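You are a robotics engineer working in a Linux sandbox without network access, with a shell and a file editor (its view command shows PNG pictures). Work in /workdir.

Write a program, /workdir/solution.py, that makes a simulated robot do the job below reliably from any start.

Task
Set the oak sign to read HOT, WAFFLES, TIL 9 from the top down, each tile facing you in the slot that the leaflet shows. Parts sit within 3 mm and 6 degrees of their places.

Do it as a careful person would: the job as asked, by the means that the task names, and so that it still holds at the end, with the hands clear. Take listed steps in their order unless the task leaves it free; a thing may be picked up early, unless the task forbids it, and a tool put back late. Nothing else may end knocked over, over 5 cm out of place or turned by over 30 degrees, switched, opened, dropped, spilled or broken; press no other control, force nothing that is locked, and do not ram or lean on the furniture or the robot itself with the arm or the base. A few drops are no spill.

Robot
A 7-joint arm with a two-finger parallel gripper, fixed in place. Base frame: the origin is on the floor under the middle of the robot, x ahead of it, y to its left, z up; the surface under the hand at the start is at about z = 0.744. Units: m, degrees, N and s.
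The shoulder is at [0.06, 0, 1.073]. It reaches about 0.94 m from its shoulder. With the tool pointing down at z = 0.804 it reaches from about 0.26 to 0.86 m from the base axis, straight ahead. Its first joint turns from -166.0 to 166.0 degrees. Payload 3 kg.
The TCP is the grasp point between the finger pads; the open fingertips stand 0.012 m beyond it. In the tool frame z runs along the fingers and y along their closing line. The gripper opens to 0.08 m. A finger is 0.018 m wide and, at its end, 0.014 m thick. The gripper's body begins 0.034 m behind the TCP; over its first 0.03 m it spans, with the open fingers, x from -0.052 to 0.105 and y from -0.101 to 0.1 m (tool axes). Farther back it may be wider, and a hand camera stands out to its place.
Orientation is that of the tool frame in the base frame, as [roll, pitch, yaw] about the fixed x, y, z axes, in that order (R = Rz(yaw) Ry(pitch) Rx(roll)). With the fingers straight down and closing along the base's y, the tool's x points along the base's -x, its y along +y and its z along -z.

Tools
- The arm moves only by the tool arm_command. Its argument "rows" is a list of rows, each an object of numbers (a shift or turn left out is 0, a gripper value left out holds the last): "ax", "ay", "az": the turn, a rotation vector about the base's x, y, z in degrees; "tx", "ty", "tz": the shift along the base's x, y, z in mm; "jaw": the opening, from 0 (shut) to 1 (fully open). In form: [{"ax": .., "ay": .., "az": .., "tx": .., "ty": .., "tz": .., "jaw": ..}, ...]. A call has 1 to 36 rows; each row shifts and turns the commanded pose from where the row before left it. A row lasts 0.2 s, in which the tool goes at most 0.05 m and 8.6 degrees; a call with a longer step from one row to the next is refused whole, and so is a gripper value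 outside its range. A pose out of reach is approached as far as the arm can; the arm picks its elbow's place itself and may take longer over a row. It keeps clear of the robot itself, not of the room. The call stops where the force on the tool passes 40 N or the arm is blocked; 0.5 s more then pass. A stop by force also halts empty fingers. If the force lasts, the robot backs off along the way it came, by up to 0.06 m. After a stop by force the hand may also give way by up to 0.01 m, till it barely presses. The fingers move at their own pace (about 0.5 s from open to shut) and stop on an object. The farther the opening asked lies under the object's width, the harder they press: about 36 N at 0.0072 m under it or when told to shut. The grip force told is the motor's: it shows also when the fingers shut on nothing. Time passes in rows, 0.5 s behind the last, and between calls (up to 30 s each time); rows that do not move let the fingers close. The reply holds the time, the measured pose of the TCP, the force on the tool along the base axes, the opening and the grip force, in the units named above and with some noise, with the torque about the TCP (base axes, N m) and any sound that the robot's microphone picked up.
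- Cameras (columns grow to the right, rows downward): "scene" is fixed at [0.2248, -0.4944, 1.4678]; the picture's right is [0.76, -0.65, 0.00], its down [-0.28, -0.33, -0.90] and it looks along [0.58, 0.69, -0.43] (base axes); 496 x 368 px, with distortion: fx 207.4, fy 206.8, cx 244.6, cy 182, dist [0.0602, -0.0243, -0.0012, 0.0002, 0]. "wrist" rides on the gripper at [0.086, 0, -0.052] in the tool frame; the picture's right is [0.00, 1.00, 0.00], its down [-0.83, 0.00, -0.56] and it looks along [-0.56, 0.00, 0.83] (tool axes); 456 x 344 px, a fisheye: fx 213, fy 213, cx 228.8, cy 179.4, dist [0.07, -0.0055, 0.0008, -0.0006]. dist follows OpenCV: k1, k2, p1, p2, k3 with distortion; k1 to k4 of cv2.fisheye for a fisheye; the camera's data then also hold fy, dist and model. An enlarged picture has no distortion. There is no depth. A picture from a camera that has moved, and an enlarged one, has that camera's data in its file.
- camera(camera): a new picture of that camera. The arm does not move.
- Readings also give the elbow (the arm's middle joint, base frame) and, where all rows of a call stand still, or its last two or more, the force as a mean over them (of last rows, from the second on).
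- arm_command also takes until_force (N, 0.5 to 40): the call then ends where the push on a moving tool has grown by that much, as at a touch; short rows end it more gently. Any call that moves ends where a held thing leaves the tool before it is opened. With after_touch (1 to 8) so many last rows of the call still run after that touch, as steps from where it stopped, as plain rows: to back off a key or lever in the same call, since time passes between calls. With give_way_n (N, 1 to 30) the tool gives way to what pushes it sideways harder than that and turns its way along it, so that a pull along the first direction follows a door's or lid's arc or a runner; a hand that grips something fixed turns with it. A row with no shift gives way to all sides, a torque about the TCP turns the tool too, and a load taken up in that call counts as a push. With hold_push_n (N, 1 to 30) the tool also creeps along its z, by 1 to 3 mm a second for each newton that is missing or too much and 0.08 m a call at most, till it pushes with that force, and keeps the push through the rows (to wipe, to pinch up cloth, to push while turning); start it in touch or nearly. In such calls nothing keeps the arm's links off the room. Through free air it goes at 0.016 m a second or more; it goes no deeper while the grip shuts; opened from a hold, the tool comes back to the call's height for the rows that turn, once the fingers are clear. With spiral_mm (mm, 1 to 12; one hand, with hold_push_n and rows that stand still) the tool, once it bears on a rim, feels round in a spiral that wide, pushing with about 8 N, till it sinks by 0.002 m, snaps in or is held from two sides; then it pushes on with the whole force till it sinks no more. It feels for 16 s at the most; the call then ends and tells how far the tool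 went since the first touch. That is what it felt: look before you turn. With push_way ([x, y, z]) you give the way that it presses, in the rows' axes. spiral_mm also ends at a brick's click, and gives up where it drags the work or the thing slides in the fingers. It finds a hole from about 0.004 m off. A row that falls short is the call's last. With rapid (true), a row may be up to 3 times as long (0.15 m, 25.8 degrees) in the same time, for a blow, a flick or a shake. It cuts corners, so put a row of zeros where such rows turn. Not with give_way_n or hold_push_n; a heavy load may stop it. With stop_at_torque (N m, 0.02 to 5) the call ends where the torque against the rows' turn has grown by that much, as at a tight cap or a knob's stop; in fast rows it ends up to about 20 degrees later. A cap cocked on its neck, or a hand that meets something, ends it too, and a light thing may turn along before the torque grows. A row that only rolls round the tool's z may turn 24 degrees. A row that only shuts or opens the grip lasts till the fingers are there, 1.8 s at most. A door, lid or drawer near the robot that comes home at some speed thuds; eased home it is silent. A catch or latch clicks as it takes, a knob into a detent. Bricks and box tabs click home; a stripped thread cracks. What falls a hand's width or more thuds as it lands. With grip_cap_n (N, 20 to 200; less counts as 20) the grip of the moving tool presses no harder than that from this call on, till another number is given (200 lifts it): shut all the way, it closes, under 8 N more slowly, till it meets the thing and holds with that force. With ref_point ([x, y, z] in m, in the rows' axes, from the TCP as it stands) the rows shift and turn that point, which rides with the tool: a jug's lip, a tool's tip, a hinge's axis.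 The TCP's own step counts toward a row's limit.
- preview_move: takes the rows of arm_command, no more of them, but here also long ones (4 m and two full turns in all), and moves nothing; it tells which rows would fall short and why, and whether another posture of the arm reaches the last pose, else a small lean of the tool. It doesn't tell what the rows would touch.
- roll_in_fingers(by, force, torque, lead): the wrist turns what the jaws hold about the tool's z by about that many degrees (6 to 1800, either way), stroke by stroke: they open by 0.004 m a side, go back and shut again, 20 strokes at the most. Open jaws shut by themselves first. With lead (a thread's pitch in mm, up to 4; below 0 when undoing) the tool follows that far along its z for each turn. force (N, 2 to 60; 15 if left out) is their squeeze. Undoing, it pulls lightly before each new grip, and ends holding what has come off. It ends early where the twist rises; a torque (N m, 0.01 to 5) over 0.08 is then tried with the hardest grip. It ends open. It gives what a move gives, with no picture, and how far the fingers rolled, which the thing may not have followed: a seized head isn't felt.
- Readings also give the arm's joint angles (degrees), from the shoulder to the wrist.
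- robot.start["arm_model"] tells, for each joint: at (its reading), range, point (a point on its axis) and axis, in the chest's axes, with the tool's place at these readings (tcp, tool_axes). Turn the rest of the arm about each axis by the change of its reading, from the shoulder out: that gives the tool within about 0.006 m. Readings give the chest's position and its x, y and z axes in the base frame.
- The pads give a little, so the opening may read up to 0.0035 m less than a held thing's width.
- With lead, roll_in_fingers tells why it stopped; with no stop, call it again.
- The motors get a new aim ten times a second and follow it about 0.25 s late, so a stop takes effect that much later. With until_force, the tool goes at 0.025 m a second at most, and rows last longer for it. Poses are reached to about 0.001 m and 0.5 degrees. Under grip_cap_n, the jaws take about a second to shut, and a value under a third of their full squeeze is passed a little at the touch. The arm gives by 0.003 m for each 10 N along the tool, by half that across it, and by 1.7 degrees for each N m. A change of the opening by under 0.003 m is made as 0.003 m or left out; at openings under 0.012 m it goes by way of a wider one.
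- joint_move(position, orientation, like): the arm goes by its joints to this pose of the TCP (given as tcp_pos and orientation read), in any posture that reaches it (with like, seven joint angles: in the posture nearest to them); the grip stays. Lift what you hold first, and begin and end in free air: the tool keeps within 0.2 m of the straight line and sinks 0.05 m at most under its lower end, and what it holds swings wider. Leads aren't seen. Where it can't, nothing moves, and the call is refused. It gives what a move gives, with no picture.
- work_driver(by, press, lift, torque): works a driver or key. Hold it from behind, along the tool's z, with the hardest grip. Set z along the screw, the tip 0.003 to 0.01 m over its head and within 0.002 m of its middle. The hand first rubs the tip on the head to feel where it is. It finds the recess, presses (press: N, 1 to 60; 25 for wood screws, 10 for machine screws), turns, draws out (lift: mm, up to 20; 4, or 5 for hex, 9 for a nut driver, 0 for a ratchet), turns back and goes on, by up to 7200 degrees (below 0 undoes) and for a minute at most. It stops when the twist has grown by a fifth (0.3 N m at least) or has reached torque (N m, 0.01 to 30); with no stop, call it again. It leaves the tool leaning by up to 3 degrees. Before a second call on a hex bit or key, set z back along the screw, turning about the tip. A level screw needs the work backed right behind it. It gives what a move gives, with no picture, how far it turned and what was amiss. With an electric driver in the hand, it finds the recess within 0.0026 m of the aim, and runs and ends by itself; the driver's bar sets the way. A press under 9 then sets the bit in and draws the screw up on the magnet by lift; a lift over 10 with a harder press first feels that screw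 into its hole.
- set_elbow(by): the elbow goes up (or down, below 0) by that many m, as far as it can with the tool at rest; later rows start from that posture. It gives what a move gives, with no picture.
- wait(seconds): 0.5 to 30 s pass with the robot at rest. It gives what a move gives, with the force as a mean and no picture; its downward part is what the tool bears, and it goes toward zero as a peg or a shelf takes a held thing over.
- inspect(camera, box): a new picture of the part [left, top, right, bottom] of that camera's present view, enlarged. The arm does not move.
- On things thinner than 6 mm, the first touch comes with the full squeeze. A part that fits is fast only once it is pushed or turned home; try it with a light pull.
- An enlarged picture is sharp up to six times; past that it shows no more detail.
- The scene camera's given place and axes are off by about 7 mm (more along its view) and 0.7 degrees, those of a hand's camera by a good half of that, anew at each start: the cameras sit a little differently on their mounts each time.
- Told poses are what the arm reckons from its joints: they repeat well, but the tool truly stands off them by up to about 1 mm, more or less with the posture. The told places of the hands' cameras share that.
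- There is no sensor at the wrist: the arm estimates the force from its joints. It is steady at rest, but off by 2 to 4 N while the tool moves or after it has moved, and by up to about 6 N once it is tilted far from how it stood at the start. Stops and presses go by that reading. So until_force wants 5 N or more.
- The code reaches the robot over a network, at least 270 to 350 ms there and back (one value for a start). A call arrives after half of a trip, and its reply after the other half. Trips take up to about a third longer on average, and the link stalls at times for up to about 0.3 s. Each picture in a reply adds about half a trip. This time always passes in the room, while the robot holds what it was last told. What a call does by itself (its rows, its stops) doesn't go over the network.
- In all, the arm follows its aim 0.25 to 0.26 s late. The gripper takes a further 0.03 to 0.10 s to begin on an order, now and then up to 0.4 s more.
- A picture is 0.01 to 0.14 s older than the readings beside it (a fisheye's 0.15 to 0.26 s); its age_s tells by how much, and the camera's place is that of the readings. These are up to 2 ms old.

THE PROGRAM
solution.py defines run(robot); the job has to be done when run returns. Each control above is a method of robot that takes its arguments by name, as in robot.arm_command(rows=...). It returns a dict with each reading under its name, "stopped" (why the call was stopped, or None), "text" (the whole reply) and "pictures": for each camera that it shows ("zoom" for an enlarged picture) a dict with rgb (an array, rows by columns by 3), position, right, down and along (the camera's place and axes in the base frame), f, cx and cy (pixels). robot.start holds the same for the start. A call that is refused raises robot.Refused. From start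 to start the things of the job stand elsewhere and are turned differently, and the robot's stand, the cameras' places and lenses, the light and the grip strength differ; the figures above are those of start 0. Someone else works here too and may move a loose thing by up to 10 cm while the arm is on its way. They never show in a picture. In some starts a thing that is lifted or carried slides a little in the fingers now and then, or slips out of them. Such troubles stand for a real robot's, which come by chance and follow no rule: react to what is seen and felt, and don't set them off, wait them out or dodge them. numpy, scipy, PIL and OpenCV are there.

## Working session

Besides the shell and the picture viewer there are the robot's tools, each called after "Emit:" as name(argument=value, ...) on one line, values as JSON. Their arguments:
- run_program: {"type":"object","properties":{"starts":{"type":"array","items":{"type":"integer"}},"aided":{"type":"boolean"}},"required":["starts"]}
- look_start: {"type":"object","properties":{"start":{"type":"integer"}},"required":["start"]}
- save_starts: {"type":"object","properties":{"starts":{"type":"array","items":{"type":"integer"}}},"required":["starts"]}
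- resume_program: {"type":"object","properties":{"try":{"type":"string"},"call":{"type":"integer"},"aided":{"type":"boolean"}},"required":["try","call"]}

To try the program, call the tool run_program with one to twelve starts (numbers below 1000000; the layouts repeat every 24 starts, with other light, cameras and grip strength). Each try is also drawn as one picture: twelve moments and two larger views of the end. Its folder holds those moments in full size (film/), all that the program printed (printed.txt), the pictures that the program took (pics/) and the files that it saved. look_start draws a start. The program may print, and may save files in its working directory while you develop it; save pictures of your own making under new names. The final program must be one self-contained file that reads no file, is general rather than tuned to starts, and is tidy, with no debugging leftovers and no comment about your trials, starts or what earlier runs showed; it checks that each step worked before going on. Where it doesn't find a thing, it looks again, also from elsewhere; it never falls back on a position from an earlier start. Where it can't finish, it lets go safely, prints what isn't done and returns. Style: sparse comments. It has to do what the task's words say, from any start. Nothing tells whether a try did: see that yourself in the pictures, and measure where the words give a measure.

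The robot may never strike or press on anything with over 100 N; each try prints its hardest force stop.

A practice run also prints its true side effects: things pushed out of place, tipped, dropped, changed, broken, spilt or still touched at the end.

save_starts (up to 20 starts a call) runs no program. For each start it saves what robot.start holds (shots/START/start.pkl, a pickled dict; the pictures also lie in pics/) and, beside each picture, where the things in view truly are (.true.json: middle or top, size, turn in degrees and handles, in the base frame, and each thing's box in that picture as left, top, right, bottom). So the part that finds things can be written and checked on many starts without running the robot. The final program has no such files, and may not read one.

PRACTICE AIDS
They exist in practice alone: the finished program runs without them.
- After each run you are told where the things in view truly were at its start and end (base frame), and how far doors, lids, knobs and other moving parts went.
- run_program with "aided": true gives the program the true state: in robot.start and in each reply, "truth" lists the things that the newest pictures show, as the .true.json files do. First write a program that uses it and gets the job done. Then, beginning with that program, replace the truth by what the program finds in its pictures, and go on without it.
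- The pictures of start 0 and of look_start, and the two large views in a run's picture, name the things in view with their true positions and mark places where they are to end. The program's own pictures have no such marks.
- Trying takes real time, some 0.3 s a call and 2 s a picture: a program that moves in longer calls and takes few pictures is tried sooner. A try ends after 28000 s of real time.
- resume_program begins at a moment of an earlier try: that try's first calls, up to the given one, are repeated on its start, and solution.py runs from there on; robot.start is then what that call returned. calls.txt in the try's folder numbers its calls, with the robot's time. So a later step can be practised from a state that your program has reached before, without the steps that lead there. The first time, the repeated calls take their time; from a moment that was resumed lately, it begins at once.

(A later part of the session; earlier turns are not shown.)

```bash
cd /workdir && cat src/b_vision.py
```

```text
# ---------------------------------------------------------------- pictures

class View:
    """A picture and its camera."""

    def __init__(self, picture, tool=None, opening=FULL_OPENING):
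        self.picture, self.tool, self.opening = picture, tool, opening
        self.camera = shift(*picture["position"])
        axes = np.c_[picture["right"], picture["down"], picture["along"]]
        self.camera[:3, :3] = Rotation.from_matrix(axes).as_matrix()
        self.rgb = cv2.GaussianBlur(np.asarray(picture["rgb"], np.float32), (0, 0), 0.7)
        red, green, blue = np.moveaxis(self.rgb, 2, 0)
        self.light = 0.5 * red + 0.4 * green + 0.1 * blue
        self.yellow = np.minimum(red, green) - blue
        self.held = Boxes()

    @property
    def eye(self):
        return self.camera[:3, 3]

    def pixels(self, points):
        """Where points, given in the camera's frame, lie in the picture."""
        p = self.picture
        ahead = points[..., 2:] > 0.02
        ray = points[..., :2] / np.where(ahead, points[..., 2:], 1)
        r = np.maximum(norm(ray, axis=-1, keepdims=True), 1e-9)
        if p.get("model") == "fisheye":
            angle = np.arctan(r)
            ray = ray / r * angle * np.polyval([*p["dist"][::-1], 1], angle ** 2)
        elif "dist" in p:
            ray = ray * np.polyval([p["dist"][1], p["dist"][0], 1], np.minimum(r, 1.7) ** 2)
        return np.where(ahead, ray * [p["f"], p.get("fy", p["f"])] + [p["cx"] - 0.5, p["cy"] - 0.5], -99.0)

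    def project(self, points):
        return self.pixels(apply(inv(self.camera), points))

    def frames(self, pixels, border=3):
        size = np.array(self.light.shape[::-1])
        inside = ((pixels >= border) & (pixels < size - 1 - border)).all(-1)
        if self.picture.get("model") == "fisheye":
            inside &= norm(pixels - size / 2, axis=-1) < 0.5 * size[0]
        return inside

    def hand(self):
        return Boxes() if self.tool is None else (PALM + fingers(self.opening).grown(0.001) + self.held).at(self.tool)

    def shows(self, points, others=Boxes()):
        shown = self.frames(self.project(points))
        shown[shown] = ~(self.hand() + others).hide(self.eye, points[shown])
        return shown

    def wood(self):
        """1 on wood, 0 off it, and undecided on what is as dark as a tile."""
        tint = self.yellow / (self.light + 15)
        middle = np.median(self.light)
        wood = np.clip((tint - np.median(tint[(self.light > middle) & (tint < 0.15)]) - 0.08) / 0.08, 0, 1)
        return np.where(self.light < 0.45 * middle, np.maximum(wood, 0.5), wood)

    def shade(self, points, table):
        """How light the points look against the given points of the table's top; wood counts as light."""
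        pixels, table = self.project(points), self.project(table)
        light, yellow = (np.median(sample(image, table) if len(table) else image) for image in (self.light, self.yellow))
        shade = sample(self.light, pixels) / light
        return np.float32(np.minimum(shade + 3 * np.maximum((sample(self.yellow, pixels) - shade * yellow) / light - 0.1, 0), 1))

    def contrast(self):
        shade = np.log(self.light + 15)
        return np.clip(shade - cv2.GaussianBlur(shade, (0, 0), 14), -0.25, 0.25)


def sample(image, pixels):
    return map_coordinates(image, [pixels[..., 1], pixels[..., 0]], order=1, mode="nearest")


def sweep(views, feature, layers, middle, span, yaws, others=Boxes(), step=0.007):
    """Best places on the table for a pattern, given as (height, points, weights) for each layer."""
    rim = int(max(norm(points, axis=1).max() for _, points, _ in layers) / step) + 2
    half = int(span / step)
    ground = square(step * (half + rim), step) + middle
    images = [feature(view) for view in views]
    maps = []
    for height, _, _ in layers:
        points = ground + [0, 0, height]
        total, seen = 0.0, 0.3
        for view, image in zip(views, images):
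            shown = view.shows(points[::2, ::2], others).repeat(2, 0).repeat(2, 1)[:len(ground), :len(ground)]
            total, seen = total + shown * sample(image, view.project(points)), seen + shown
        maps.append(np.float32(total / seen))
    scores = np.zeros((len(yaws), 2 * half + 1, 2 * half + 1), np.float32)
    for score, yaw in zip(scores, yaws):
        for image, (_, points, weights) in zip(maps, layers):
            cells = np.rint(points @ turn("z", yaw)[:2, :2].T / step).astype(int) + rim
            for (i, j), weight in zip(cells, np.float32(weights)):
                score += weight * image[i:i + len(score), j:j + len(score)]
    places = []
    for _ in range(6):
        k, i, j = np.unravel_index(scores.argmax(), scores.shape)
        places.append(level(*ground[i + rim, j + rim], yaws[k]))
        scores[abs(wrap(yaws - yaws[k])) < 14, max(i - 4, 0):i + 5, max(j - 4, 0):j + 5] = -np.inf
    return places


def likely_places(holder, views, middle, span, others=Boxes()):
    layers = []
    for frame, half in zip(holder.body.frames, holder.body.halves):
        grid = np.mgrid[-0.2:0.2:0.01, -0.2:0.2:0.01].reshape(2, -1).T + 0.005
        beyond = (abs(grid) - half[:2]).max(1)
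        inner, ring = (beyond < -0.002) & (beyond > -0.035), (beyond > 0.002) & (beyond < 0.023)
        weights = inner / inner.sum() - ring / ring.sum()
        layers.append((2 * half[2] - 0.005, grid[inner | ring] + frame[:2, 3], weights[inner | ring]))
    return sweep(views, View.wood, layers, middle, span, np.arange(0, holder.symmetry, 4.0), others)


# ---------------------------------------------------------------- fitting edges
# An edge point is a row: place (3), tangent (3), way to the brighter side (3), 1 if told by colour.

def edge(a, b, brighter, by_colour=0, spacing=0.004):
    a, b = np.asarray(a, float), np.asarray(b, float)
    count = max(3, int(norm(b - a) / spacing))
    points = a + np.linspace(0, 1, count + 2)[1:-1, None] * (b - a)
    return np.c_[points, np.tile([*unit(b - a), *brighter, by_colour], (count, 1))]


def outline(boxes, eye, wooden=False, spacing=0.004):
    """Silhouette of the boxes; those that are not wooden are dark and have rounded edges."""
    rounding = 0.0 if wooden else 0.001
    edges = [np.zeros((0, 10))]
    for frame, half, seen_from in zip(boxes.frames, boxes.halves - rounding, boxes.local(eye)):
        for k, side_i, side_j in product(range(3), (-1, 1), (-1, 1)):
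            i, j = (k + 1) % 3, (k + 2) % 3
            if (side_i * seen_from[i] > half[i]) == (side_j * seen_from[j] > half[j]):
                continue
            corner = side_i * half[i] * frame[:3, i] + side_j * half[j] * frame[:3, j]
            out = unit(np.cross(frame[:3, k], frame[:3, 3] + corner - eye))
            out *= np.sign(out @ corner)
            middle, along = frame[:3, 3] + corner + rounding * out, half[k] * frame[:3, k]
            edges.append(edge(middle - along, middle + along, -out if wooden else out, wooden, spacing))
    return np.concatenate(edges)


def slot_edges(mouths):
    x, y = SLOT_HALF
    one = np.concatenate([e for s in (-1, 1) for e in (edge((-x, s * y, 0), (x, s * y, 0), (0, s, 0)),
                                                      edge((s * x, -y, 0), (s * x, y, 0), (s, 0, 0)))])
    return np.concatenate([one[:0]] + [one + np.r_[mouth, np.zeros(7)] for mouth in mouths])


def against_backdrop(edges, eye, boxes, side):
    """The edge points that have none of the boxes before or behind them on one side."""
    beside = edges[:, :3] + side * 0.0012 * edges[:, 6:9]
    return edges[~boxes.hide(eye, eye + 5 * (beside - eye))]


def holder_edges(holder, pose, view, others):
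    eye = apply(inv(pose), view.eye)
    tiles = holder.tile_boxes()
    rim = against_backdrop(outline(holder.body, eye, wooden=True, spacing=0.007), eye, holder.body, -1)
    empty = [mouth for slot, mouth in enumerate(holder.mouths) if slot not in holder.tiles]
    wooden = np.r_[rim, slot_edges(empty)]
    dark = against_backdrop(outline(tiles, eye), eye, tiles, 1)
    edges = np.r_[wooden[~tiles.grown(0.001).hide(eye, wooden[:, :3])], dark[~holder.body.grown(0.0015).hide(eye, dark[:, :3])]]
    return edges[view.shows(apply(pose, edges[:, :3]), others + holder.body.grown(-0.0005).at(pose))]


def find_edges(view, relative, edges, reach):
    """For each edge point: the matching pixel within reach along its normal, the normal, and whether there is one."""
    points = edges[:, :3]
    pixels = view.pixels(apply(relative, points))
    normal = unit(view.pixels(apply(relative, points + 1e-4 * edges[:, 3:6])) - pixels)[:, ::-1] * [-1, 1]
    normal *= np.sign(dot(view.pixels(apply(relative, points + 1e-4 * edges[:, 6:9])) - pixels, normal))[:, None]
    steps = np.arange(-reach - 1.5, reach + 1.6, 0.5)
    line = pixels[:, None] + steps[:, None] * normal[:, None]
    light = sample(view.light, line)
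    profile = np.where(edges[:, 9:] > 0, 1.5 * sample(view.yellow, line), light)
    slope = profile[:, 4:] - profile[:, :-4]
    strength = (slope / (light[:, 2:-2] + 20))[:, 1:-1]
    peak = (slope[:, 1:-1] >= slope[:, :-2]) & (slope[:, 1:-1] > slope[:, 2:]) & (strength > 0.07)
    merit = peak * np.sqrt(abs(strength)) * np.exp(-0.7 * (steps[3:-3] / reach) ** 2)
    rows, best = np.arange(len(edges)), merit.argmax(1)
    before, at, after = (slope[rows, best + k] for k in range(3))
    offset = steps[3:-3][best] + 0.25 * np.clip((after - before) / np.maximum(2 * at - before - after, 1e-6), -1, 1)
    return pixels + offset[:, None] * normal, normal, peak.any(1)


@dataclass
class Fit:
    values: np.ndarray
    share: float  # of the expected edge points, those that were found in place
    count: int


def fit_edges(parts, spread, reaches, start=None):
    """Adjusts values until the parts, each (view, edges(values), pose in the camera(values)), match their pictures."""
    spread = np.array(spread, float)
    values = np.zeros(len(spread)) if start is None else np.array(start, float)
    for stage, reach in enumerate(reaches):
        if stage % 2 == 0:
            edges = [edges_at(values) for _, edges_at, _ in parts]
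        found = [find_edges(view, place(values), e, reach) for (view, _, place), e in zip(parts, edges)]
        exists = np.concatenate([f[2] for f in found])
        trust = exists * np.where(np.concatenate(edges)[:, 9] > 0, 1.0 if reach > 4 else 0.3, 1.0)

        def misses(v):
            return np.concatenate([dot(view.pixels(apply(place(v), e[:, :3])) - pixels, normal)
                                   for (view, _, place), e, (pixels, normal, _) in zip(parts, edges, found)])

        miss = misses(values)
        slopes = np.stack([(misses(values + 1e-3 * d) - miss) / 1e-3 for d in np.diag(spread)], axis=1)
        change = np.zeros(len(spread))
        for scale in reach * np.array([1, 0.5, 0.3, 0.2, 0.2]):
            weighted = slopes.T * (trust / (1 + ((miss + slopes @ change) / scale) ** 2))
            firmness = weighted @ slopes + np.eye(len(spread))
            change = -np.linalg.solve(firmness, weighted @ miss + values / spread)
        values = values + change * spread
    good = exists & (abs(misses(values)) < 1.2)
    return Fit(values, good.sum() / max(len(good), 1), good.sum())


def fit_holder(holder, guess, views, others=Boxes(), height_doubt=0.001, reaches=(10, 7, 5, 3, 2)):
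    def part(view):
        return (view, lambda v: holder_edges(holder, guess @ level(*v), view, others),
                lambda v: inv(view.camera) @ guess @ level(*v))

    fit = fit_edges([part(view) for view in views], (0.02, 0.02, height_doubt, 10), reaches)
    return guess @ level(*fit.values), fit


def pad_edges(opening):
    y = opening / 2
    one = np.concatenate([edge((0.00875, y + 0.002, 0.0098), (0.00875, y + 0.007, 0.0098), (0, 0, 1), spacing=0.0004),
                          edge((0.00875, y + 0.0095, -0.004), (0.00875, y + 0.0095, 0.008), (0, 1, 0), spacing=0.0004),
                          edge((0.007, y + 0.0086, -0.0053), (-0.007, y + 0.0086, -0.0053), (0, 1, 0), spacing=0.0004),
                          edge((-0.00875, y + 0.0015, -0.0053), (-0.00875, y + 0.007, -0.0053), (0, 0, -1), spacing=0.0004)])
    return np.r_[one, one * [1, -1, 1, 1, -1, 1, 1, -1, 1, 1]]


def fit_mount(mount, stand, views):
    """Finds how the camera sits on the hand, from the finger pads and the stand as the views show them."""
    def seated(v):
        return mount @ shift(*v[:3]) @ turn("xyz", np.r_[v, 0, 0, 0][3:6])

    def pads(view):
        return view, lambda v: pad_edges(view.opening), lambda v: inv(seated(v))

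    def slots(view):
        return (view, lambda v: holder_edges(stand, pose, view, Boxes()),
                lambda v: inv(view.tool @ seated(v)) @ pose @ level(*v[6:]))

    tries = [fit_edges([pads(view) for view in views], [0.005] * 3, (10, 6, 3, 2), start)
             for start in product((-0.005, 0, 0.005), (-0.005, 0, 0.005), (-0.004, 0.004))]
    mount = seated(max(tries, key=lambda fit: fit.share).values)
    for view in views:
        view.camera = view.tool @ mount
    pose, _ = fit_holder(stand, stand.pose, views, height_doubt=0.02)
    fit = fit_edges([part(view) for view in views for part in (pads, slots)],
                    [0.003] * 3 + [0.5] * 3 + [0.01] * 3 + [3], (5, 3, 2, 2))
    return seated(fit.values), pose @ level(*fit.values[6:]), fit


# ---------------------------------------------------------------- a loose tile

TILE_POINTS = np.array([(x, 0, z) for x in np.linspace(-0.016, 0.016, 5) for z in np.linspace(0.003, 0.056, 8)
                        if z > TAB or abs(x) < 0.013]) - TILE_MIDDLE[:3, 3]


def fit_tile(guess, views, spread, solid=Boxes(), dark=Boxes(), pivot=TILE_MIDDLE, reaches=(8, 5, 3, 2)):
    """Fits a tile's outline where nothing solid hides it and nothing dark stands behind it."""
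    def pose(v):
        return guess @ pivot @ shift(*v[:3]) @ turn("xyz", v[3:]) @ inv(pivot)

    def edges(view, v):
        eye = apply(inv(pose(v)), view.eye)
        rim = against_backdrop(outline(TILE, eye, spacing=0.001), eye, TILE + dark.at(inv(pose(v))), 1)
        return rim[view.shows(apply(pose(v), rim[:, :3]), solid)]

    fit = fit_edges([(view, partial(edges, view), lambda v, view=view: inv(view.camera) @ pose(v)) for view in views],
                    spread, reaches)
    return pose(fit.values), fit


def fit_slip(guess, view, dark, spread):
    """Fits a tile held by its faces, and so seen edge on, by its tip and by the light on its top corner."""
    pivot = shift(*apply(inv(guess) @ view.tool, [0, 0, 0.005]))
    side = np.sign(apply(inv(guess), view.eye)[0])
    corner = edge((side * 0.0188, -0.0025, 0.0584), (side * 0.0188, 0.0025, 0.0584), (-side, 0, 1), spacing=0.0005)

    def pose(v):
        return guess @ pivot @ shift(v[0], 0, v[1]) @ turn("y", v[2]) @ inv(pivot)

    def edges(v):
        eye = apply(inv(pose(v)), view.eye)
        tip = outline(TILE, eye, spacing=0.0005)
        tip = against_backdrop(tip[(abs(tip[:, 4]) > 0.9) & (tip[:, 2] < 0.02)], eye, TILE + dark.at(inv(pose(v))), 1)
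        tip[:, :3] -= CHAMFER * tip[:, 6:9]
        return np.r_[tip, corner]

    fit = fit_edges([(view, edges, lambda v: inv(view.camera) @ pose(v))], spread, (45, 20, 8, 3))
    return pose(fit.values), fit


def bare_table(view, middle, ground, dark):
    points = square(0.25, 0.015).reshape(-1, 3) + [*middle[:2], ground.top(np.zeros(3)) + 0.004]
    return points[view.shows(points, ground.grown(0.003) + dark)]


def dark_spots(views, middle, span, ground, dark):
    """Dark patches of a tile's size on the ground, the likeliest first."""
    points = square(span, 0.005) + middle
    points[..., 2] = ground.top(points) + 0.005
    total, seen = 0.0, 0.3
    for view in views:
        shown = view.shows(points, ground + dark.grown(0.002))
        shade = view.shade(points, bare_table(view, middle, ground, dark))
        shade = cv2.morphologyEx(np.where(shown, shade, np.float32(0.9)), cv2.MORPH_OPEN, np.ones((3, 3)))
        backdrop = cv2.morphologyEx(shade, cv2.MORPH_CLOSE, np.ones((17, 17)))
        total, seen = total + shown * np.clip((np.minimum(backdrop - 0.15, 0.75) - shade) / 0.2, 0, 1), seen + shown
    darkness = np.float32(total / seen)
    score = cv2.GaussianBlur(darkness, (0, 0), 2.5) - cv2.GaussianBlur(darkness, (0, 0), 12)
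    score -= 0.7 * norm((points - middle)[..., :2], axis=-1) * score
    spots = []
    while len(spots) < 3 and score.max() > 0.12:
        spots.append(points[np.unravel_index(score.argmax(), score.shape)])
        score[norm((points - spots[-1])[..., :2], axis=-1) < 0.06] = 0
    return spots


def tile_matcher(view, spot, ground, dark):
    """A function that tells how well tiles with their middles at given poses cover what is dark round the spot."""
    distance, ahead = norm(spot - view.eye), unit(spot - view.eye)
    frame = shift(*view.eye)
    across = unit(np.cross(view.camera[:3, 1], ahead))
    frame[:3, :3] = np.c_[across, np.cross(ahead, across), ahead]
    patch = apply(frame, square(0.09, 0.001) + [0, 0, distance])
    shade = view.shade(patch, bare_table(view, spot, ground, dark))
    shade = cv2.morphologyEx(shade, cv2.MORPH_OPEN, cv2.getStructuringElement(cv2.MORPH_ELLIPSE, (9, 9)))
    telling = view.shows(patch) & np.isinf(dark.grown(0.002).first_hit(view.eye, patch))
    evidence = cv2.GaussianBlur(telling * np.clip((0.68 - shade) / 0.12, -1, 1), (0, 0), 2)
    depth = distance * ground.first_hit(view.eye, patch)

    def match(poses, points):
        local = apply(inv(frame), points)
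        cells = tuple(np.moveaxis(np.clip(1000 * distance * local[..., :2] / local[..., 2:] + 90.5, 0, 180).astype(int), -1, 0))
        return (evidence[cells] * (local[..., 2] < depth[cells] + 0.01)).mean(1) * (abs(poses[:, :3, 1] @ ahead) + 0.2)

    return match


def find_tile(views, spot, ground, dark):
    """The pose, however it lies or leans, of a tile near the spot, and the share of its outline that is seen."""
    matchers = [tile_matcher(view, spot, ground, dark) for view in views]
    random = np.random.default_rng(0)

    def scores(poses):
        points = TILE_POINTS @ poses[:, :3, :3].transpose(0, 2, 1) + poses[:, None, :3, 3]
        height = points[..., 2] - ground.top(points)
        unlikely = 60 * np.clip(0.002 - height, 0, 0.01).mean(1) + 10 * np.maximum(height.min(1) - 0.008, 0)
        return np.mean([match(poses, points) for match in matchers], axis=0) - unlikely

    def shaken(poses, size):
        change = shifts(random.normal(0, size, (len(poses), 3)))
        change[:, :3, :3] = Rotation.from_rotvec(random.normal(0, 45 * size, (len(poses), 3))).as_matrix()
        return poses @ change

    poses = shifts(spot + random.normal([0, 0, 0.012], 0.014, (4000, 3)))
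    poses[:, :3, :3] = Rotation.from_quat(random.normal(size=(4000, 4))).as_matrix()
    poses[:1000, :3, :3] = Rotation.from_euler("xz", [(90, yaw) for yaw in random.uniform(0, 360, 1000)], degrees=True).as_matrix()
    poses[:1000, 2, 3] = ground.top(poses[:1000, :3, 3]) + TILE_THICK / 2
    first = scores(poses)
    poses = poses[np.r_[np.argsort(-first[:1000])[:10], 1000 + np.argsort(-first[1000:])[:40]]]
    for size in np.geomspace(0.005, 0.0007, 12):
        family = np.concatenate([poses, shaken(np.tile(poses, (24, 1, 1)), size)])
        poses = family.reshape(25, -1, 4, 4)[scores(family).reshape(25, -1).argmax(0), range(len(poses))]
    guesses = []
    for pose in poses[np.argsort(-scores(poses))]:
        twins = (pose, pose @ turn("z", 180))
        if len(guesses) < 8 and all(apart(twin, other, 0.03) > 0.006 for twin, other in product(twins, guesses)):
            guesses += [pose, pose @ turn("y", 180) @ shift(z=0.003)]
    solid = ground.grown(-0.002)
    fits = [fit_tile(guess @ inv(TILE_MIDDLE), views, [0.004] * 3 + [8] * 3, solid, dark) for guess in guesses]
    cover = scores(np.array([pose @ TILE_MIDDLE for pose, _ in fits]))
    pose, fit = fits[np.argmax(cover + [fit.share for _, fit in fits])]
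    middle = (pose @ TILE_MIDDLE)[:3, 3]
    lying = ground.top(middle) + TILE_THICK / 2
    if abs(pose[2, 1]) > 0.995 and abs(middle[2] - lying) < 0.003:
        flat = level(*middle[:2], lying, bearing(pose[:3, 2]) + 90) @ turn("x", 90) @ inv(TILE_MIDDLE)
        pose, fit = fit_tile(flat, views, [0.002, 1e-5, 0.002, 0.01, 3, 0.01], solid, dark, reaches=(4, 3, 2))
    return pose, fit.share * (fit.count > 80) * (cover.max() > 0.15)


# ---------------------------------------------------------------- print: the leaflet and the letters

def leaflet_print():
    """Points on the sheet and how light they are."""
    sheet = np.ones((298, 420), np.float32)
    patches = [(0.7, -66, 66, 139, 180), (0.7, 72, 193, 159, 208), (0.65, -190, -75, 28, 82), (0.55, -195, -17, 275, 293),
               (0.55, 71, 198, 121, 135), (0.65, -198, -72, 120, 138), (0.6, -93, 80, 246, 267), (0.75, 85, 198, 256, 268),
               (0.3, -32, 35, 190, 217), (0.3, 82, 182, 197, 217), (0.4, -174, -100, 50, 68), (0.2, 76, 199, 34, 89),
               (0.2, -189, -132, 168, 220), (0.2, -132, -76, 161, 214), (0.2, -54, 3, 43, 97), (0.2, 3, 60, 36, 91)]
    for shade, left, right, bottom, top in patches:
        sheet[bottom:top, 210 + left:210 + right] = shade
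    rows, columns = np.mgrid[9:298:14, 7:420:14]
    points = np.stack([columns - 210, rows, 0 * rows], -1) / 1000
    return apply(SHEET, points), cv2.GaussianBlur(sheet, (0, 0), 3)[rows, columns]


def correlation(a, b):
    a, b = a - a.mean(), b - b.mean()
    return (a * b).sum() / max(norm(a) * norm(b), 1e-9)


def fit_leaflet(views, middle, span):
    """The leaflet's pose and how well its print matches in the best view."""
    points, shades = leaflet_print()
    layers = [(row[0, 2], row[:, :2], shade - shades.mean()) for row, shade in zip(points, shades)]
    points, shades = points.reshape(-1, 3), shades.ravel()
    images = [np.log(cv2.GaussianBlur(view.light, (0, 0), 1.5) + 15) for view in views]
    best = None, 0.0
    for guess in sweep(views, View.contrast, layers, middle, span, np.arange(0, 360, 5.0), step=0.01):
        usable = []
        for view, image in zip(views, images):
            shown = view.shows(apply(guess, points))
            if shown.mean() > 0.45 and unit(apply(inv(guess @ SHEET @ shift(y=0.15)), view.eye))[2] > 0.2:
                usable.append((view, image, shown))

        def matches(v):
            placed = apply(guess @ level(v[0] / 100, v[1] / 100, 0, 2 * v[2]), points)
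            return np.array([correlation(sample(image, view.project(placed[shown])), shades[shown])
                             for view, image, shown in usable])

        if usable:
            v = minimize(lambda v: -(matches(v) ** 3).sum(), np.zeros(3), method="Nelder-Mead",
                         options={"initial_simplex": np.r_[np.eye(3), -np.ones((1, 3)) / 2], "xatol": 0.03, "fatol": 0.01}).x
            if matches(v).max() > best[1]:
                best = guess @ level(v[0] / 100, v[1] / 100, 0, 2 * v[2]), matches(v).max()
    return best


def draw_glyphs():
    """Each character as a picture of two pixels to the millimetre, from strokes about its middle."""
    def arc(x, y, rx, ry, start, end):
        angles = np.radians(np.linspace(start, end, 20))
        return list(zip(x + rx * np.cos(angles), y + ry * np.sin(angles)))

    six = [arc(0, -6, 7, 7, 0, 360), [(-7, -5), (-5, 4), (3, 13.5)]]
    strokes = {
        "A": [[(-12, -15), (0, 14), (12, -15)], [(-7, -6), (7, -6)]],
        "E": [[(8, 13), (-6, 13), (-6, -13), (8, -13)], [(-6, 0), (7, 0)]],
        "F": [[(7, 13), (-6, 13), (-6, -15)], [(-6, 0), (6, 0)]],
        "H": [[(-10, -15), (-10, 15)], [(10, -15), (10, 15)], [(-10, 0), (10, 0)]],
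        "I": [[(0, -15), (0, 15)]],
        "L": [[(-6, 15), (-6, -13), (8, -13)]],
        "M": [[(-12, -15), (-12, 15), (0, -2), (12, 15), (12, -15)]],
        "O": [arc(0, 0, 13, 13, 0, 360)],
        "P": [[(-7, -15), (-7, 13)] + arc(1, 6.5, 6.5, 6.5, 90, -90) + [(-7, 0)]],
        "S": [arc(0.5, 7, 7, 6, 40, 240) + arc(-0.5, -7, 7, 6, 60, -145)],
        "T": [[(-11, 13), (11, 13)], [(0, 13), (0, -15)]],
        "W": [[(-13, 15), (-6.5, -12), (0, 13), (6.5, -12), (13, 15)]],
        "6": six,
        "9": [[(-x, -y) for x, y in line] for line in six],
    }
    glyphs = {}
    for letter, lines in strokes.items():
        image = np.zeros((76, 64), np.uint8)
        cv2.polylines(image, [np.int32(np.array(line) * [2, -2] + [32, 38]) for line in lines], False, 255, 9)
        image[:7] = image[-7:] = 0
        glyphs[letter] = cv2.GaussianBlur(np.float32(image), (0, 0), 1.8)
    return glyphs


GLYPHS = draw_glyphs()
FACE = np.stack(np.meshgrid(np.arange(-38, 38) / 2000, [-TILE_THICK / 2], 0.036 - np.arange(-45, 45) / 2000), -1)[0].transpose(1, 0, 2)
FACE_CORNERS = np.array([(x, -0.0045, z) for x in (-0.013, 0, 0.013) for z in (0.022, 0.05)])


def read_face(view, pose, others):
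    """How much the front of a tile at this pose looks like each character; empty if it is not in sight."""
    if unit(apply(inv(pose), view.eye) - FACE.mean((0, 1)))[1] > -0.25 or not view.shows(apply(pose, FACE_CORNERS), others).all():
        return {}
    face = sample(view.light - np.maximum(view.yellow, 0), view.project(apply(pose, FACE)))
    dark, bright = np.percentile(face[14:-14, 10:-10], (20, 92))
    printed = np.clip((bright + 10) / (dark + 10) - 1, 0, 0.5) / 0.5
    return {letter: printed * cv2.matchTemplate(np.float32(face), glyph, cv2.TM_CCOEFF_NORMED).max()
            for letter, glyph in GLYPHS.items()}
```

```bash
cd /workdir && cat src/c_arm.py src/d_scene.py
```

```text
# ---------------------------------------------------------------- the arm

ROW_KEYS = ("tx", "ty", "tz", "ax", "ay", "az")
ZOOM = 130  # half the side of an enlarged picture, in pixels


def eased(path):
    """Poses along a fine path, a row apart, that start and stop gently."""
    steps = [difference(a, b) for a, b in zip(path, path[1:])]
    lengths = np.cumsum([0] + [max(norm(move) / 0.042, norm(rotation) / 7.7, 1e-9) for move, rotation in steps])
    rows = np.arange(int(lengths[-1]) + 3)
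    paces = np.cumsum(np.minimum(np.minimum(rows, rows[::-1]) + 1, 3))
    places = np.interp(paces[:-1] / paces[-1] * lengths[-1], lengths, range(len(path)))
    return [path[0], *(blend(path[int(k)], path[int(k) + 1], k % 1) for k in places), path[-1]]


class Arm:
    def __init__(self, robot):
        self.robot = robot
        self.note(robot.start)
        self.aim = self.pose
        self.lens = View(robot.start["pictures"]["wrist"], self.pose)
        self.told_mount = self.mount = inv(self.pose) @ self.lens.camera
        self.held = None  # pose of the held tile in the tool's frame

    def note(self, reply):
        self.reading, self.opening = reply, reply["width"]
        self.pose = shift(*reply["tcp_pos"]) @ turn("xyz", reply["orientation"])
        self.force = np.array(reply["ft_force"])

    def load(self):
        return Boxes() if self.held is None else TILE.at(self.held)

    def follow(self, path, step=0.045, rest=0, opening=None, **options):
        """Goes straight from pose to pose; False if it was stopped."""
        rows = []
        for goal in path:
            move, rotation = difference(self.aim, goal)
            count = int(np.ceil(max(norm(move) / step, norm(rotation) / 8, 0.1)))
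            rows += [dict(zip(ROW_KEYS, (np.r_[1000 * move, rotation] / count).tolist())) for _ in range(count)]
            self.aim = goal
        rows += [{"tz": 0} for _ in range(rest)]
        if opening is not None:
            rows[0]["jaw"] = opening / FULL_OPENING
        for first in range(0, len(rows), 36):
            self.note(self.robot.arm_command(rows=rows[first:first + 36], **options))
            if self.reading["stopped"]:
                break
        arrived = not self.reading["stopped"]
        self.aim = blend(self.aim, self.pose, 0.3 if arrived and apart(self.aim, self.pose) < 0.003 else 1)
        if self.held is not None and self.opening < 0.003:
            self.held = None
            raise Trouble("a tile slipped out of the fingers")
        return arrived

    def move(self, path, **options):
        if not self.follow(path, **options):
            raise Trouble(f"the arm was stopped on its way ({self.reading['stopped']})")

    def rise(self, height):
        """Goes up, at first slowly and straight."""
        low = [shift(z=z) @ self.aim for z in (0.005, 0.011, 0.018) if z < height]
        self.move([*low, *within_reach(shift(z=height) @ self.aim)])

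    def grip(self, opening, **options):
        self.follow([], rest=1, opening=opening, **options)

    def route(self, goal, obstacles, lowest, opening):
        """The lowest clear way up, round and down to the goal."""
        shape = hand(self.opening) + fingers(opening or self.opening) + self.load()
        a, b = polar(self.aim), polar(goal)
        for height, inmost in product(np.arange(lowest, lowest + 0.35, 0.015), (1.0, 0.6)):
            ends = np.array([a, b])
            ends[:, 2] = np.maximum(ends[:, 2], height)
            fine = np.linspace(*ends, 81)
            fine[:, 1] -= np.maximum(fine[:, 1] - inmost, 0) * np.sin(np.linspace(0, np.pi, 81))
            path = within_reach(from_polar(fine))
            if all(clearance(path[::skip], shape, obstacles).min() >= 0.015 for skip in (10, 1)):
                return [*eased(path), goal]
        raise Trouble("there is no clear way for the arm")

    def travel(self, goal, obstacles, lowest, opening=None):
        path = self.route(goal, obstacles, lowest, opening)
        if opening is not None and opening > self.opening + 0.01:
            self.move(path[:1])
        self.move(path, rest=1, opening=opening)

    def elbow_astray(self):
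        return norm(self.reading["elbow"] - Posture(self.pose[None]).elbow[0]) > 0.035

    def raise_elbow(self):
        like = np.array(self.reading["joint angles"]) * [0, 1, 0, 1, 0, 1, 1]
        like[0] = azimuth(self.pose[:3, 3])
        try:
            self.note(self.robot.joint_move(position=self.reading["tcp_pos"], orientation=self.reading["orientation"],
                                            like=like.tolist()))
        except self.robot.Refused:
            self.note(self.robot.set_elbow(by=0.1))
        self.aim = self.pose

    def look(self, at=None, zoom=ZOOM):
        """A picture from the hand: the whole of it, or enlarged round a point."""
        if at is None:
            view = View(self.robot.camera(camera="wrist")["pictures"]["wrist"])
        else:
            middle = self.lens.pixels(apply(inv(self.pose @ self.mount), at))
            x, y = np.clip(middle, zoom, np.array(self.lens.light.shape[::-1]) - zoom).astype(int).tolist()
            view = View(self.robot.inspect(camera="wrist", box=[x - zoom, y - zoom, x + zoom, y + zoom])["pictures"]["zoom"])
        view.tool, view.opening, view.held = view.camera @ inv(self.told_mount), self.opening, self.load().grown(0.001)
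        view.camera = view.tool @ self.mount
        return view


# ---------------------------------------------------------------- finding things

OVERVIEW = 1.13  # a height of the tool that clears everything on the table
ROUGH_TABLE = 0.744
PICK_OPENING = 0.022


class Scene:
    """Where things are, and the looking that it takes to know."""

    def __init__(self, arm):
        self.arm, self.stand, self.racks, self.leaflet = arm, new_stand(), [], None
        self.table = ROUGH_TABLE

    @property
    def holders(self):
        return [holder for holder in [self.stand, *self.racks] if holder.pose is not None]

    def table_box(self):
        return Boxes.spanning((-2, 2, -2, 2, 0, self.table))

    def leaflet_boxes(self):
        return Boxes() if self.leaflet is None else LEAFLET.at(self.leaflet).grown(0.012)

    def around(self, holder=None):
        """Everything on the table but this holder, with a margin."""
        return sum((other.boxes().at(other.pose).grown(0.004) for other in self.holders if other is not holder),
                   self.leaflet_boxes())

    def obstacles(self, holder=None, without=None):
        boxes = self.around(holder) + self.table_box()
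        return boxes if holder is None else boxes + holder.boxes(without).at(holder.pose)

    def ground(self):
        """What a tile may lie on."""
        return sum((holder.body.at(holder.pose) for holder in self.holders), self.table_box())

    def dark(self):
        """What a tile cannot be made out against."""
        return sum((holder.tile_boxes().at(holder.pose) for holder in self.holders), self.leaflet_boxes())

    def inside_table(self, points):
        """How far points lie inside the part of the table that the things on it span."""
        feet = sum((holder.body.at(holder.home) for holder in self.holders), LEAFLET.at(self.leaflet))
        sides = ConvexHull(feet.corners()[:, :2]).equations
        return -(points[..., :2] @ sides[:, :2].T + sides[:, 2]).max(-1)

    def go(self, goal, opening=None):
        """Travels to the goal: well above the work when empty, and low with a tile."""
        lowest = min(goal[2, 3], self.arm.aim[2, 3])
        if self.arm.held is None and norm((goal - self.arm.aim)[:2, 3]) > 0.2:
            lowest = max(lowest, self.table + 0.175)
        self.arm.travel(goal, self.obstacles(), lowest, opening)
        free = clearance(goal, hand(self.arm.opening), self.obstacles())[0] > 0.025
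        if self.arm.held is None and free and self.arm.elbow_astray():
            self.arm.raise_elbow()

    def go_over(self, point, height, spin):
        """Takes the hand over a point, as little above the given height as it can."""
        for extra in np.arange(0, 0.3, 0.03):
            goal = within_reach(from_polar([azimuth(point), max(radius(point), 0.36), height + extra, spin, 0, 0]))[0]
            if clearance(goal, hand(self.arm.opening) + self.arm.load(), self.obstacles())[0] > 0.02:
                break
        self.go(goal)

    def best_fit(self, holder, views, middle, span, height_doubt=0.0005):
        """The pose of a holder near the middle that fits one of the hand's views best, and how sure it is."""
        others = self.around(holder)
        best = None, -1.0
        for guess, view in product(likely_places(holder, views, middle, span, others), views):
            if view.tool is not None and view.shows(apply(guess, holder.mouths)).mean() > 0.6:
                pose, fit = fit_holder(holder, guess, [view], others, height_doubt)
                best = max(best, (pose, fit.share * fit.count / (fit.count + 50)), key=lambda found: found[1])
        return best

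    def survey(self):
        arm, stand = self.arm, self.stand
        views = [View(arm.robot.start["pictures"]["scene"])]
        middle = np.array([0.4, 0.1, self.table])
        heading = azimuth(likely_places(stand, [views[0], arm.lens], middle, 0.8)[0][:3, 3])
        for offset in (0, 30, -30, 60, -60, 95, -95):
            for turned, reach, spin in ((-22, 0.55, -180), (22, 0.55, -180), (0, 0.68, -90), (0, 0.68, -10)):
                goal = from_polar([np.clip(heading + offset + turned, -120, 120), reach, OVERVIEW, spin, 0, 0])[0]
                arm.travel(goal, self.obstacles(), OVERVIEW, FULL_OPENING)
                views.append(arm.look())
            if stand.pose is None:
                pose, sure = self.best_fit(stand, views[-4:], middle, 0.8, height_doubt=0.01)
                if sure < 0.75:
                    continue
                stand.pose, self.table = pose, pose[2, 3]
            if self.leaflet is None:
                pose, match = fit_leaflet(views[-4:], stand.pose[:3, 3], 0.75)
                if match < 0.7:
                    continue
                self.leaflet = pose
            if stand.home is None and not self.calibrate():
                continue
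            for view in views[1:]:
                view.camera = view.tool @ arm.mount
            while len(self.racks) < 2 and self.find_rack(views):
                pass
            if len(self.racks) == 2:
                return
        raise Trouble("the stand, the leaflet and both racks were not all found")

    def calibrate(self):
        arm, stand = self.arm, self.stand
        views = []
        for spin in (-10, -95, -180):
            self.go_over(stand.pose[:3, 3], self.table + 0.21, spin)
            views.append(arm.look(apply(arm.pose, [0, 0, 0.06]), zoom=138))
        mount, pose, fit = fit_mount(arm.mount, stand, views)
        if fit.share < 0.8:
            stand.pose = None
            return False
        arm.mount, stand.pose, stand.home, self.table = mount, pose, pose, pose[2, 3]
        return True

    def find_rack(self, views):
        rack = new_rack()
        pose, sure = self.best_fit(rack, views, self.stand.pose[:3, 3], 0.65)
        if sure > 0.55:
            rack.pose = rack.home = pose
            self.racks.append(rack)
        return rack in self.racks

    def check(self, holder, at):
        """Looks at a point of the holder and brings its pose up to date; gives the view if it stood as known."""
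        view = self.arm.look(apply(holder.pose, at))
        guess = shift(z=self.table - holder.pose[2, 3]) @ holder.pose
        pose, fit = fit_holder(holder, guess, [view], self.around(holder), 0.0001)
        if fit.share > 0.55 and fit.count > 30 and apart(pose, guess) < 0.006:
            holder.pose = pose
            self.read(holder, view)
            return view
        self.find_again(holder)
        if apart(guess, holder.pose) > 0.03:  # someone else has put it there
            holder.home = holder.pose @ inv(guess) @ holder.home
        return None

    def find_again(self, holder):
        middle = holder.pose[:3, 3]
        views = []
        for spin in (polar(self.arm.aim)[3], -90, -180, 0, -270):
            self.go_over(middle, self.table + (0.33 if views else 0.25), spin)
            views.append(self.arm.look())
            pose, sure = self.best_fit(holder, views, middle, 0.2)
            if sure > (0.65 if len(views) == 1 else 0.55):
                holder.pose = pose
                return
        raise Trouble(f"the {holder.name} was not found again")

    def read(self, holder, view):
        for (slot, tile), facing in product(holder.tiles.items(), FACINGS):
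            tile.note(facing, read_face(view, holder.pose @ holder.seat(slot, facing), self.obstacles(holder, slot)))

    def viewpoint(self, holder, faces, used):
        """A tool pose, unlike those used, that shows as many of the faces (slot, facing) as well as can be."""
        arm = self.arm
        poses = np.array([holder.pose @ holder.seat(*face) for face in faces])
        middle = poses[:, :3, 3].mean(0)
        steps = np.arange(-0.15, 0.16, 0.05)
        grid = np.array(list(product(azimuth(middle) + np.degrees(steps / radius(middle)), radius(middle) + steps,
                                     middle[2] + np.array([0.1, 0.15, 0.21]), range(-270, 1, 45), [0], (0, -25))))
        tools = within_reach(from_polar(grid))
        cameras = tools @ arm.mount
        rays = (poses @ [0, -0.004, 0.036, 1])[:, :3] - cameras[:, None, :3, 3]
        slant = dot(unit(rays), poses[:, :3, 1])
        quality = np.minimum(slant, 0.55) * np.minimum(0.22 / norm(rays, axis=-1), 1)
        quality *= (slant > 0.28) & arm.lens.frames(arm.lens.pixels(rays @ cameras[:, :3, :3]), 45)
        effort = (abs(grid - polar(arm.aim)) * [0.001, 0.1, 0.1, 0.0004, 0, 0]).sum(1) - 0.003 * grid[:, 5]
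        best, most = None, -np.inf
        obstacles, solid = self.obstacles(), self.obstacles(holder)
        corners = np.array([apply(pose, FACE_CORNERS) for pose in poses])
        for k in np.argsort(effort - quality.sum(1)):
            if quality[k].sum() - effort[k] <= most:
                break
            if quality[k].any() and all(apart(tools[k], pose) > 0.04 for pose in used):
                hidden = (solid + (PALM + fingers(PICK_OPENING).grown(0.003)).at(tools[k])).hide(cameras[k, :3, 3], corners)
                gain = quality[k] @ ~hidden.any(1)
                if gain > max(0, most + effort[k]) and clearance(tools[k], hand(PICK_OPENING), obstacles)[0] > 0.015:
                    best, most = tools[k], gain - effort[k]
        return best

    def read_tiles(self, holder, facings=None):
        """Reads the unread tiles that can be seen. Unless told, takes them to face the same way as the others."""
        used = []
        for _ in range(6):
            sides = facings or {tile.facing for tile in holder.tiles.values() if tile.letter != "?"} or FACINGS
            holder.tiles = {slot: tile for slot, tile in holder.tiles.items()
                            if tile.letter != "?" or not all(map(tile.is_blank, sides))}
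            faces = [(slot, side) for (slot, tile), side in product(holder.tiles.items(), sides)
                     if tile.letter == "?" and not tile.is_blank(side)]
            goal = self.viewpoint(holder, faces, used) if faces else None
            if goal is None:
                break
            self.go(goal, PICK_OPENING)
            if self.check(holder, holder.mouths[[slot for slot, _ in faces]].mean(0) + [0, 0, 0.02]):
                used.append(goal)

    def views_of(self, spot, count, avoid=()):
        """Looks at a spot from places as far apart as can be."""
        arm = self.arm
        steps = np.arange(-0.12, 0.13, 0.06)
        grid = np.array(list(product(azimuth(spot) + np.degrees(steps / radius(spot)), radius(spot) + steps,
                                     spot[2] + np.array([0.1, 0.15, 0.2, 0.28]), range(-270, 1, 45), [0], [0])))
        tools = within_reach(from_polar(grid))
        cameras = tools @ arm.mount
        rays = spot - cameras[:, :3, 3]
        framed = norm(arm.lens.pixels((rays[:, None] @ cameras[:, :3, :3])[:, 0]) - arm.lens.pixels(np.array([0, -0.15, 1])), axis=1) < 75
        usable = np.flatnonzero(framed)[clearance(tools[framed], hand(FULL_OPENING), self.obstacles()) > 0.015]
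        patch, solid = square(0.02, 0.02).reshape(-1, 3) + spot, self.ground() + self.dark()
        patch[:, 2] = np.maximum(spot[2], self.ground().top(patch) + 0.007)
        worth = np.array([1 - solid.hide(cameras[k, :3, 3], patch).mean() - 2 * norm(rays[k]) for k in usable])
        views, ways = [], [unit(spot - view.eye) for view in avoid]
        for _ in range(count * (len(usable) > 0)):
            fresh = np.min([np.full(len(usable), 0.7)] + [norm(unit(rays[usable]) - way, axis=1) for way in ways], axis=0)
            k = usable[np.argmax(worth + fresh - 0.0005 * abs(grid[usable, 3] - polar(arm.aim)[3]))]
            self.go(tools[k], FULL_OPENING)
            views.append(arm.look(spot))
            ways.append(unit(rays[k]))
        return views

    def find_loose_tile(self, near):
        """Searches, ever more widely, for a tile that is in none of the known places."""
        wide, tried = [], []
        first = polar(self.arm.aim)[3]
        for aside, inward, span in ((0, 0, 0.25), (14, 0.1, 0.45), (-14, 0.1, 0.45), (0, 0.25, 0.45)):
            over = from_polar([azimuth(near) + aside, radius(near) - inward, 0, 0, 0, 0])[0, :3, 3]
            for spin in sorted((-240, -120, 0), key=lambda spin: abs(spin - first)):
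                self.go_over(over, self.table + 0.3, spin)
                wide.append(self.arm.look())
                first = spin
            for holder in self.holders:
                pose, fit = fit_holder(holder, holder.pose, wide[-3:], self.around(holder), 0.0001)
                if fit.share > 0.6 and fit.count > 200 and apart(pose, holder.pose) > 0.002:
                    holder.pose = pose
            for spot in dark_spots(wide, near, span, self.ground(), self.dark()):
                earlier = [view for other, views in tried if norm(spot - other) < 0.03 for view in views]
                if len(earlier) > 3 or radius(spot) > 1.0:
                    continue
                views = self.views_of(spot, 3, earlier)
                tried.append((spot, views))
                pose, share = find_tile(views + earlier or wide, spot, self.ground(), self.dark())
                if share > 0.5:
                    return pose
        return None
```

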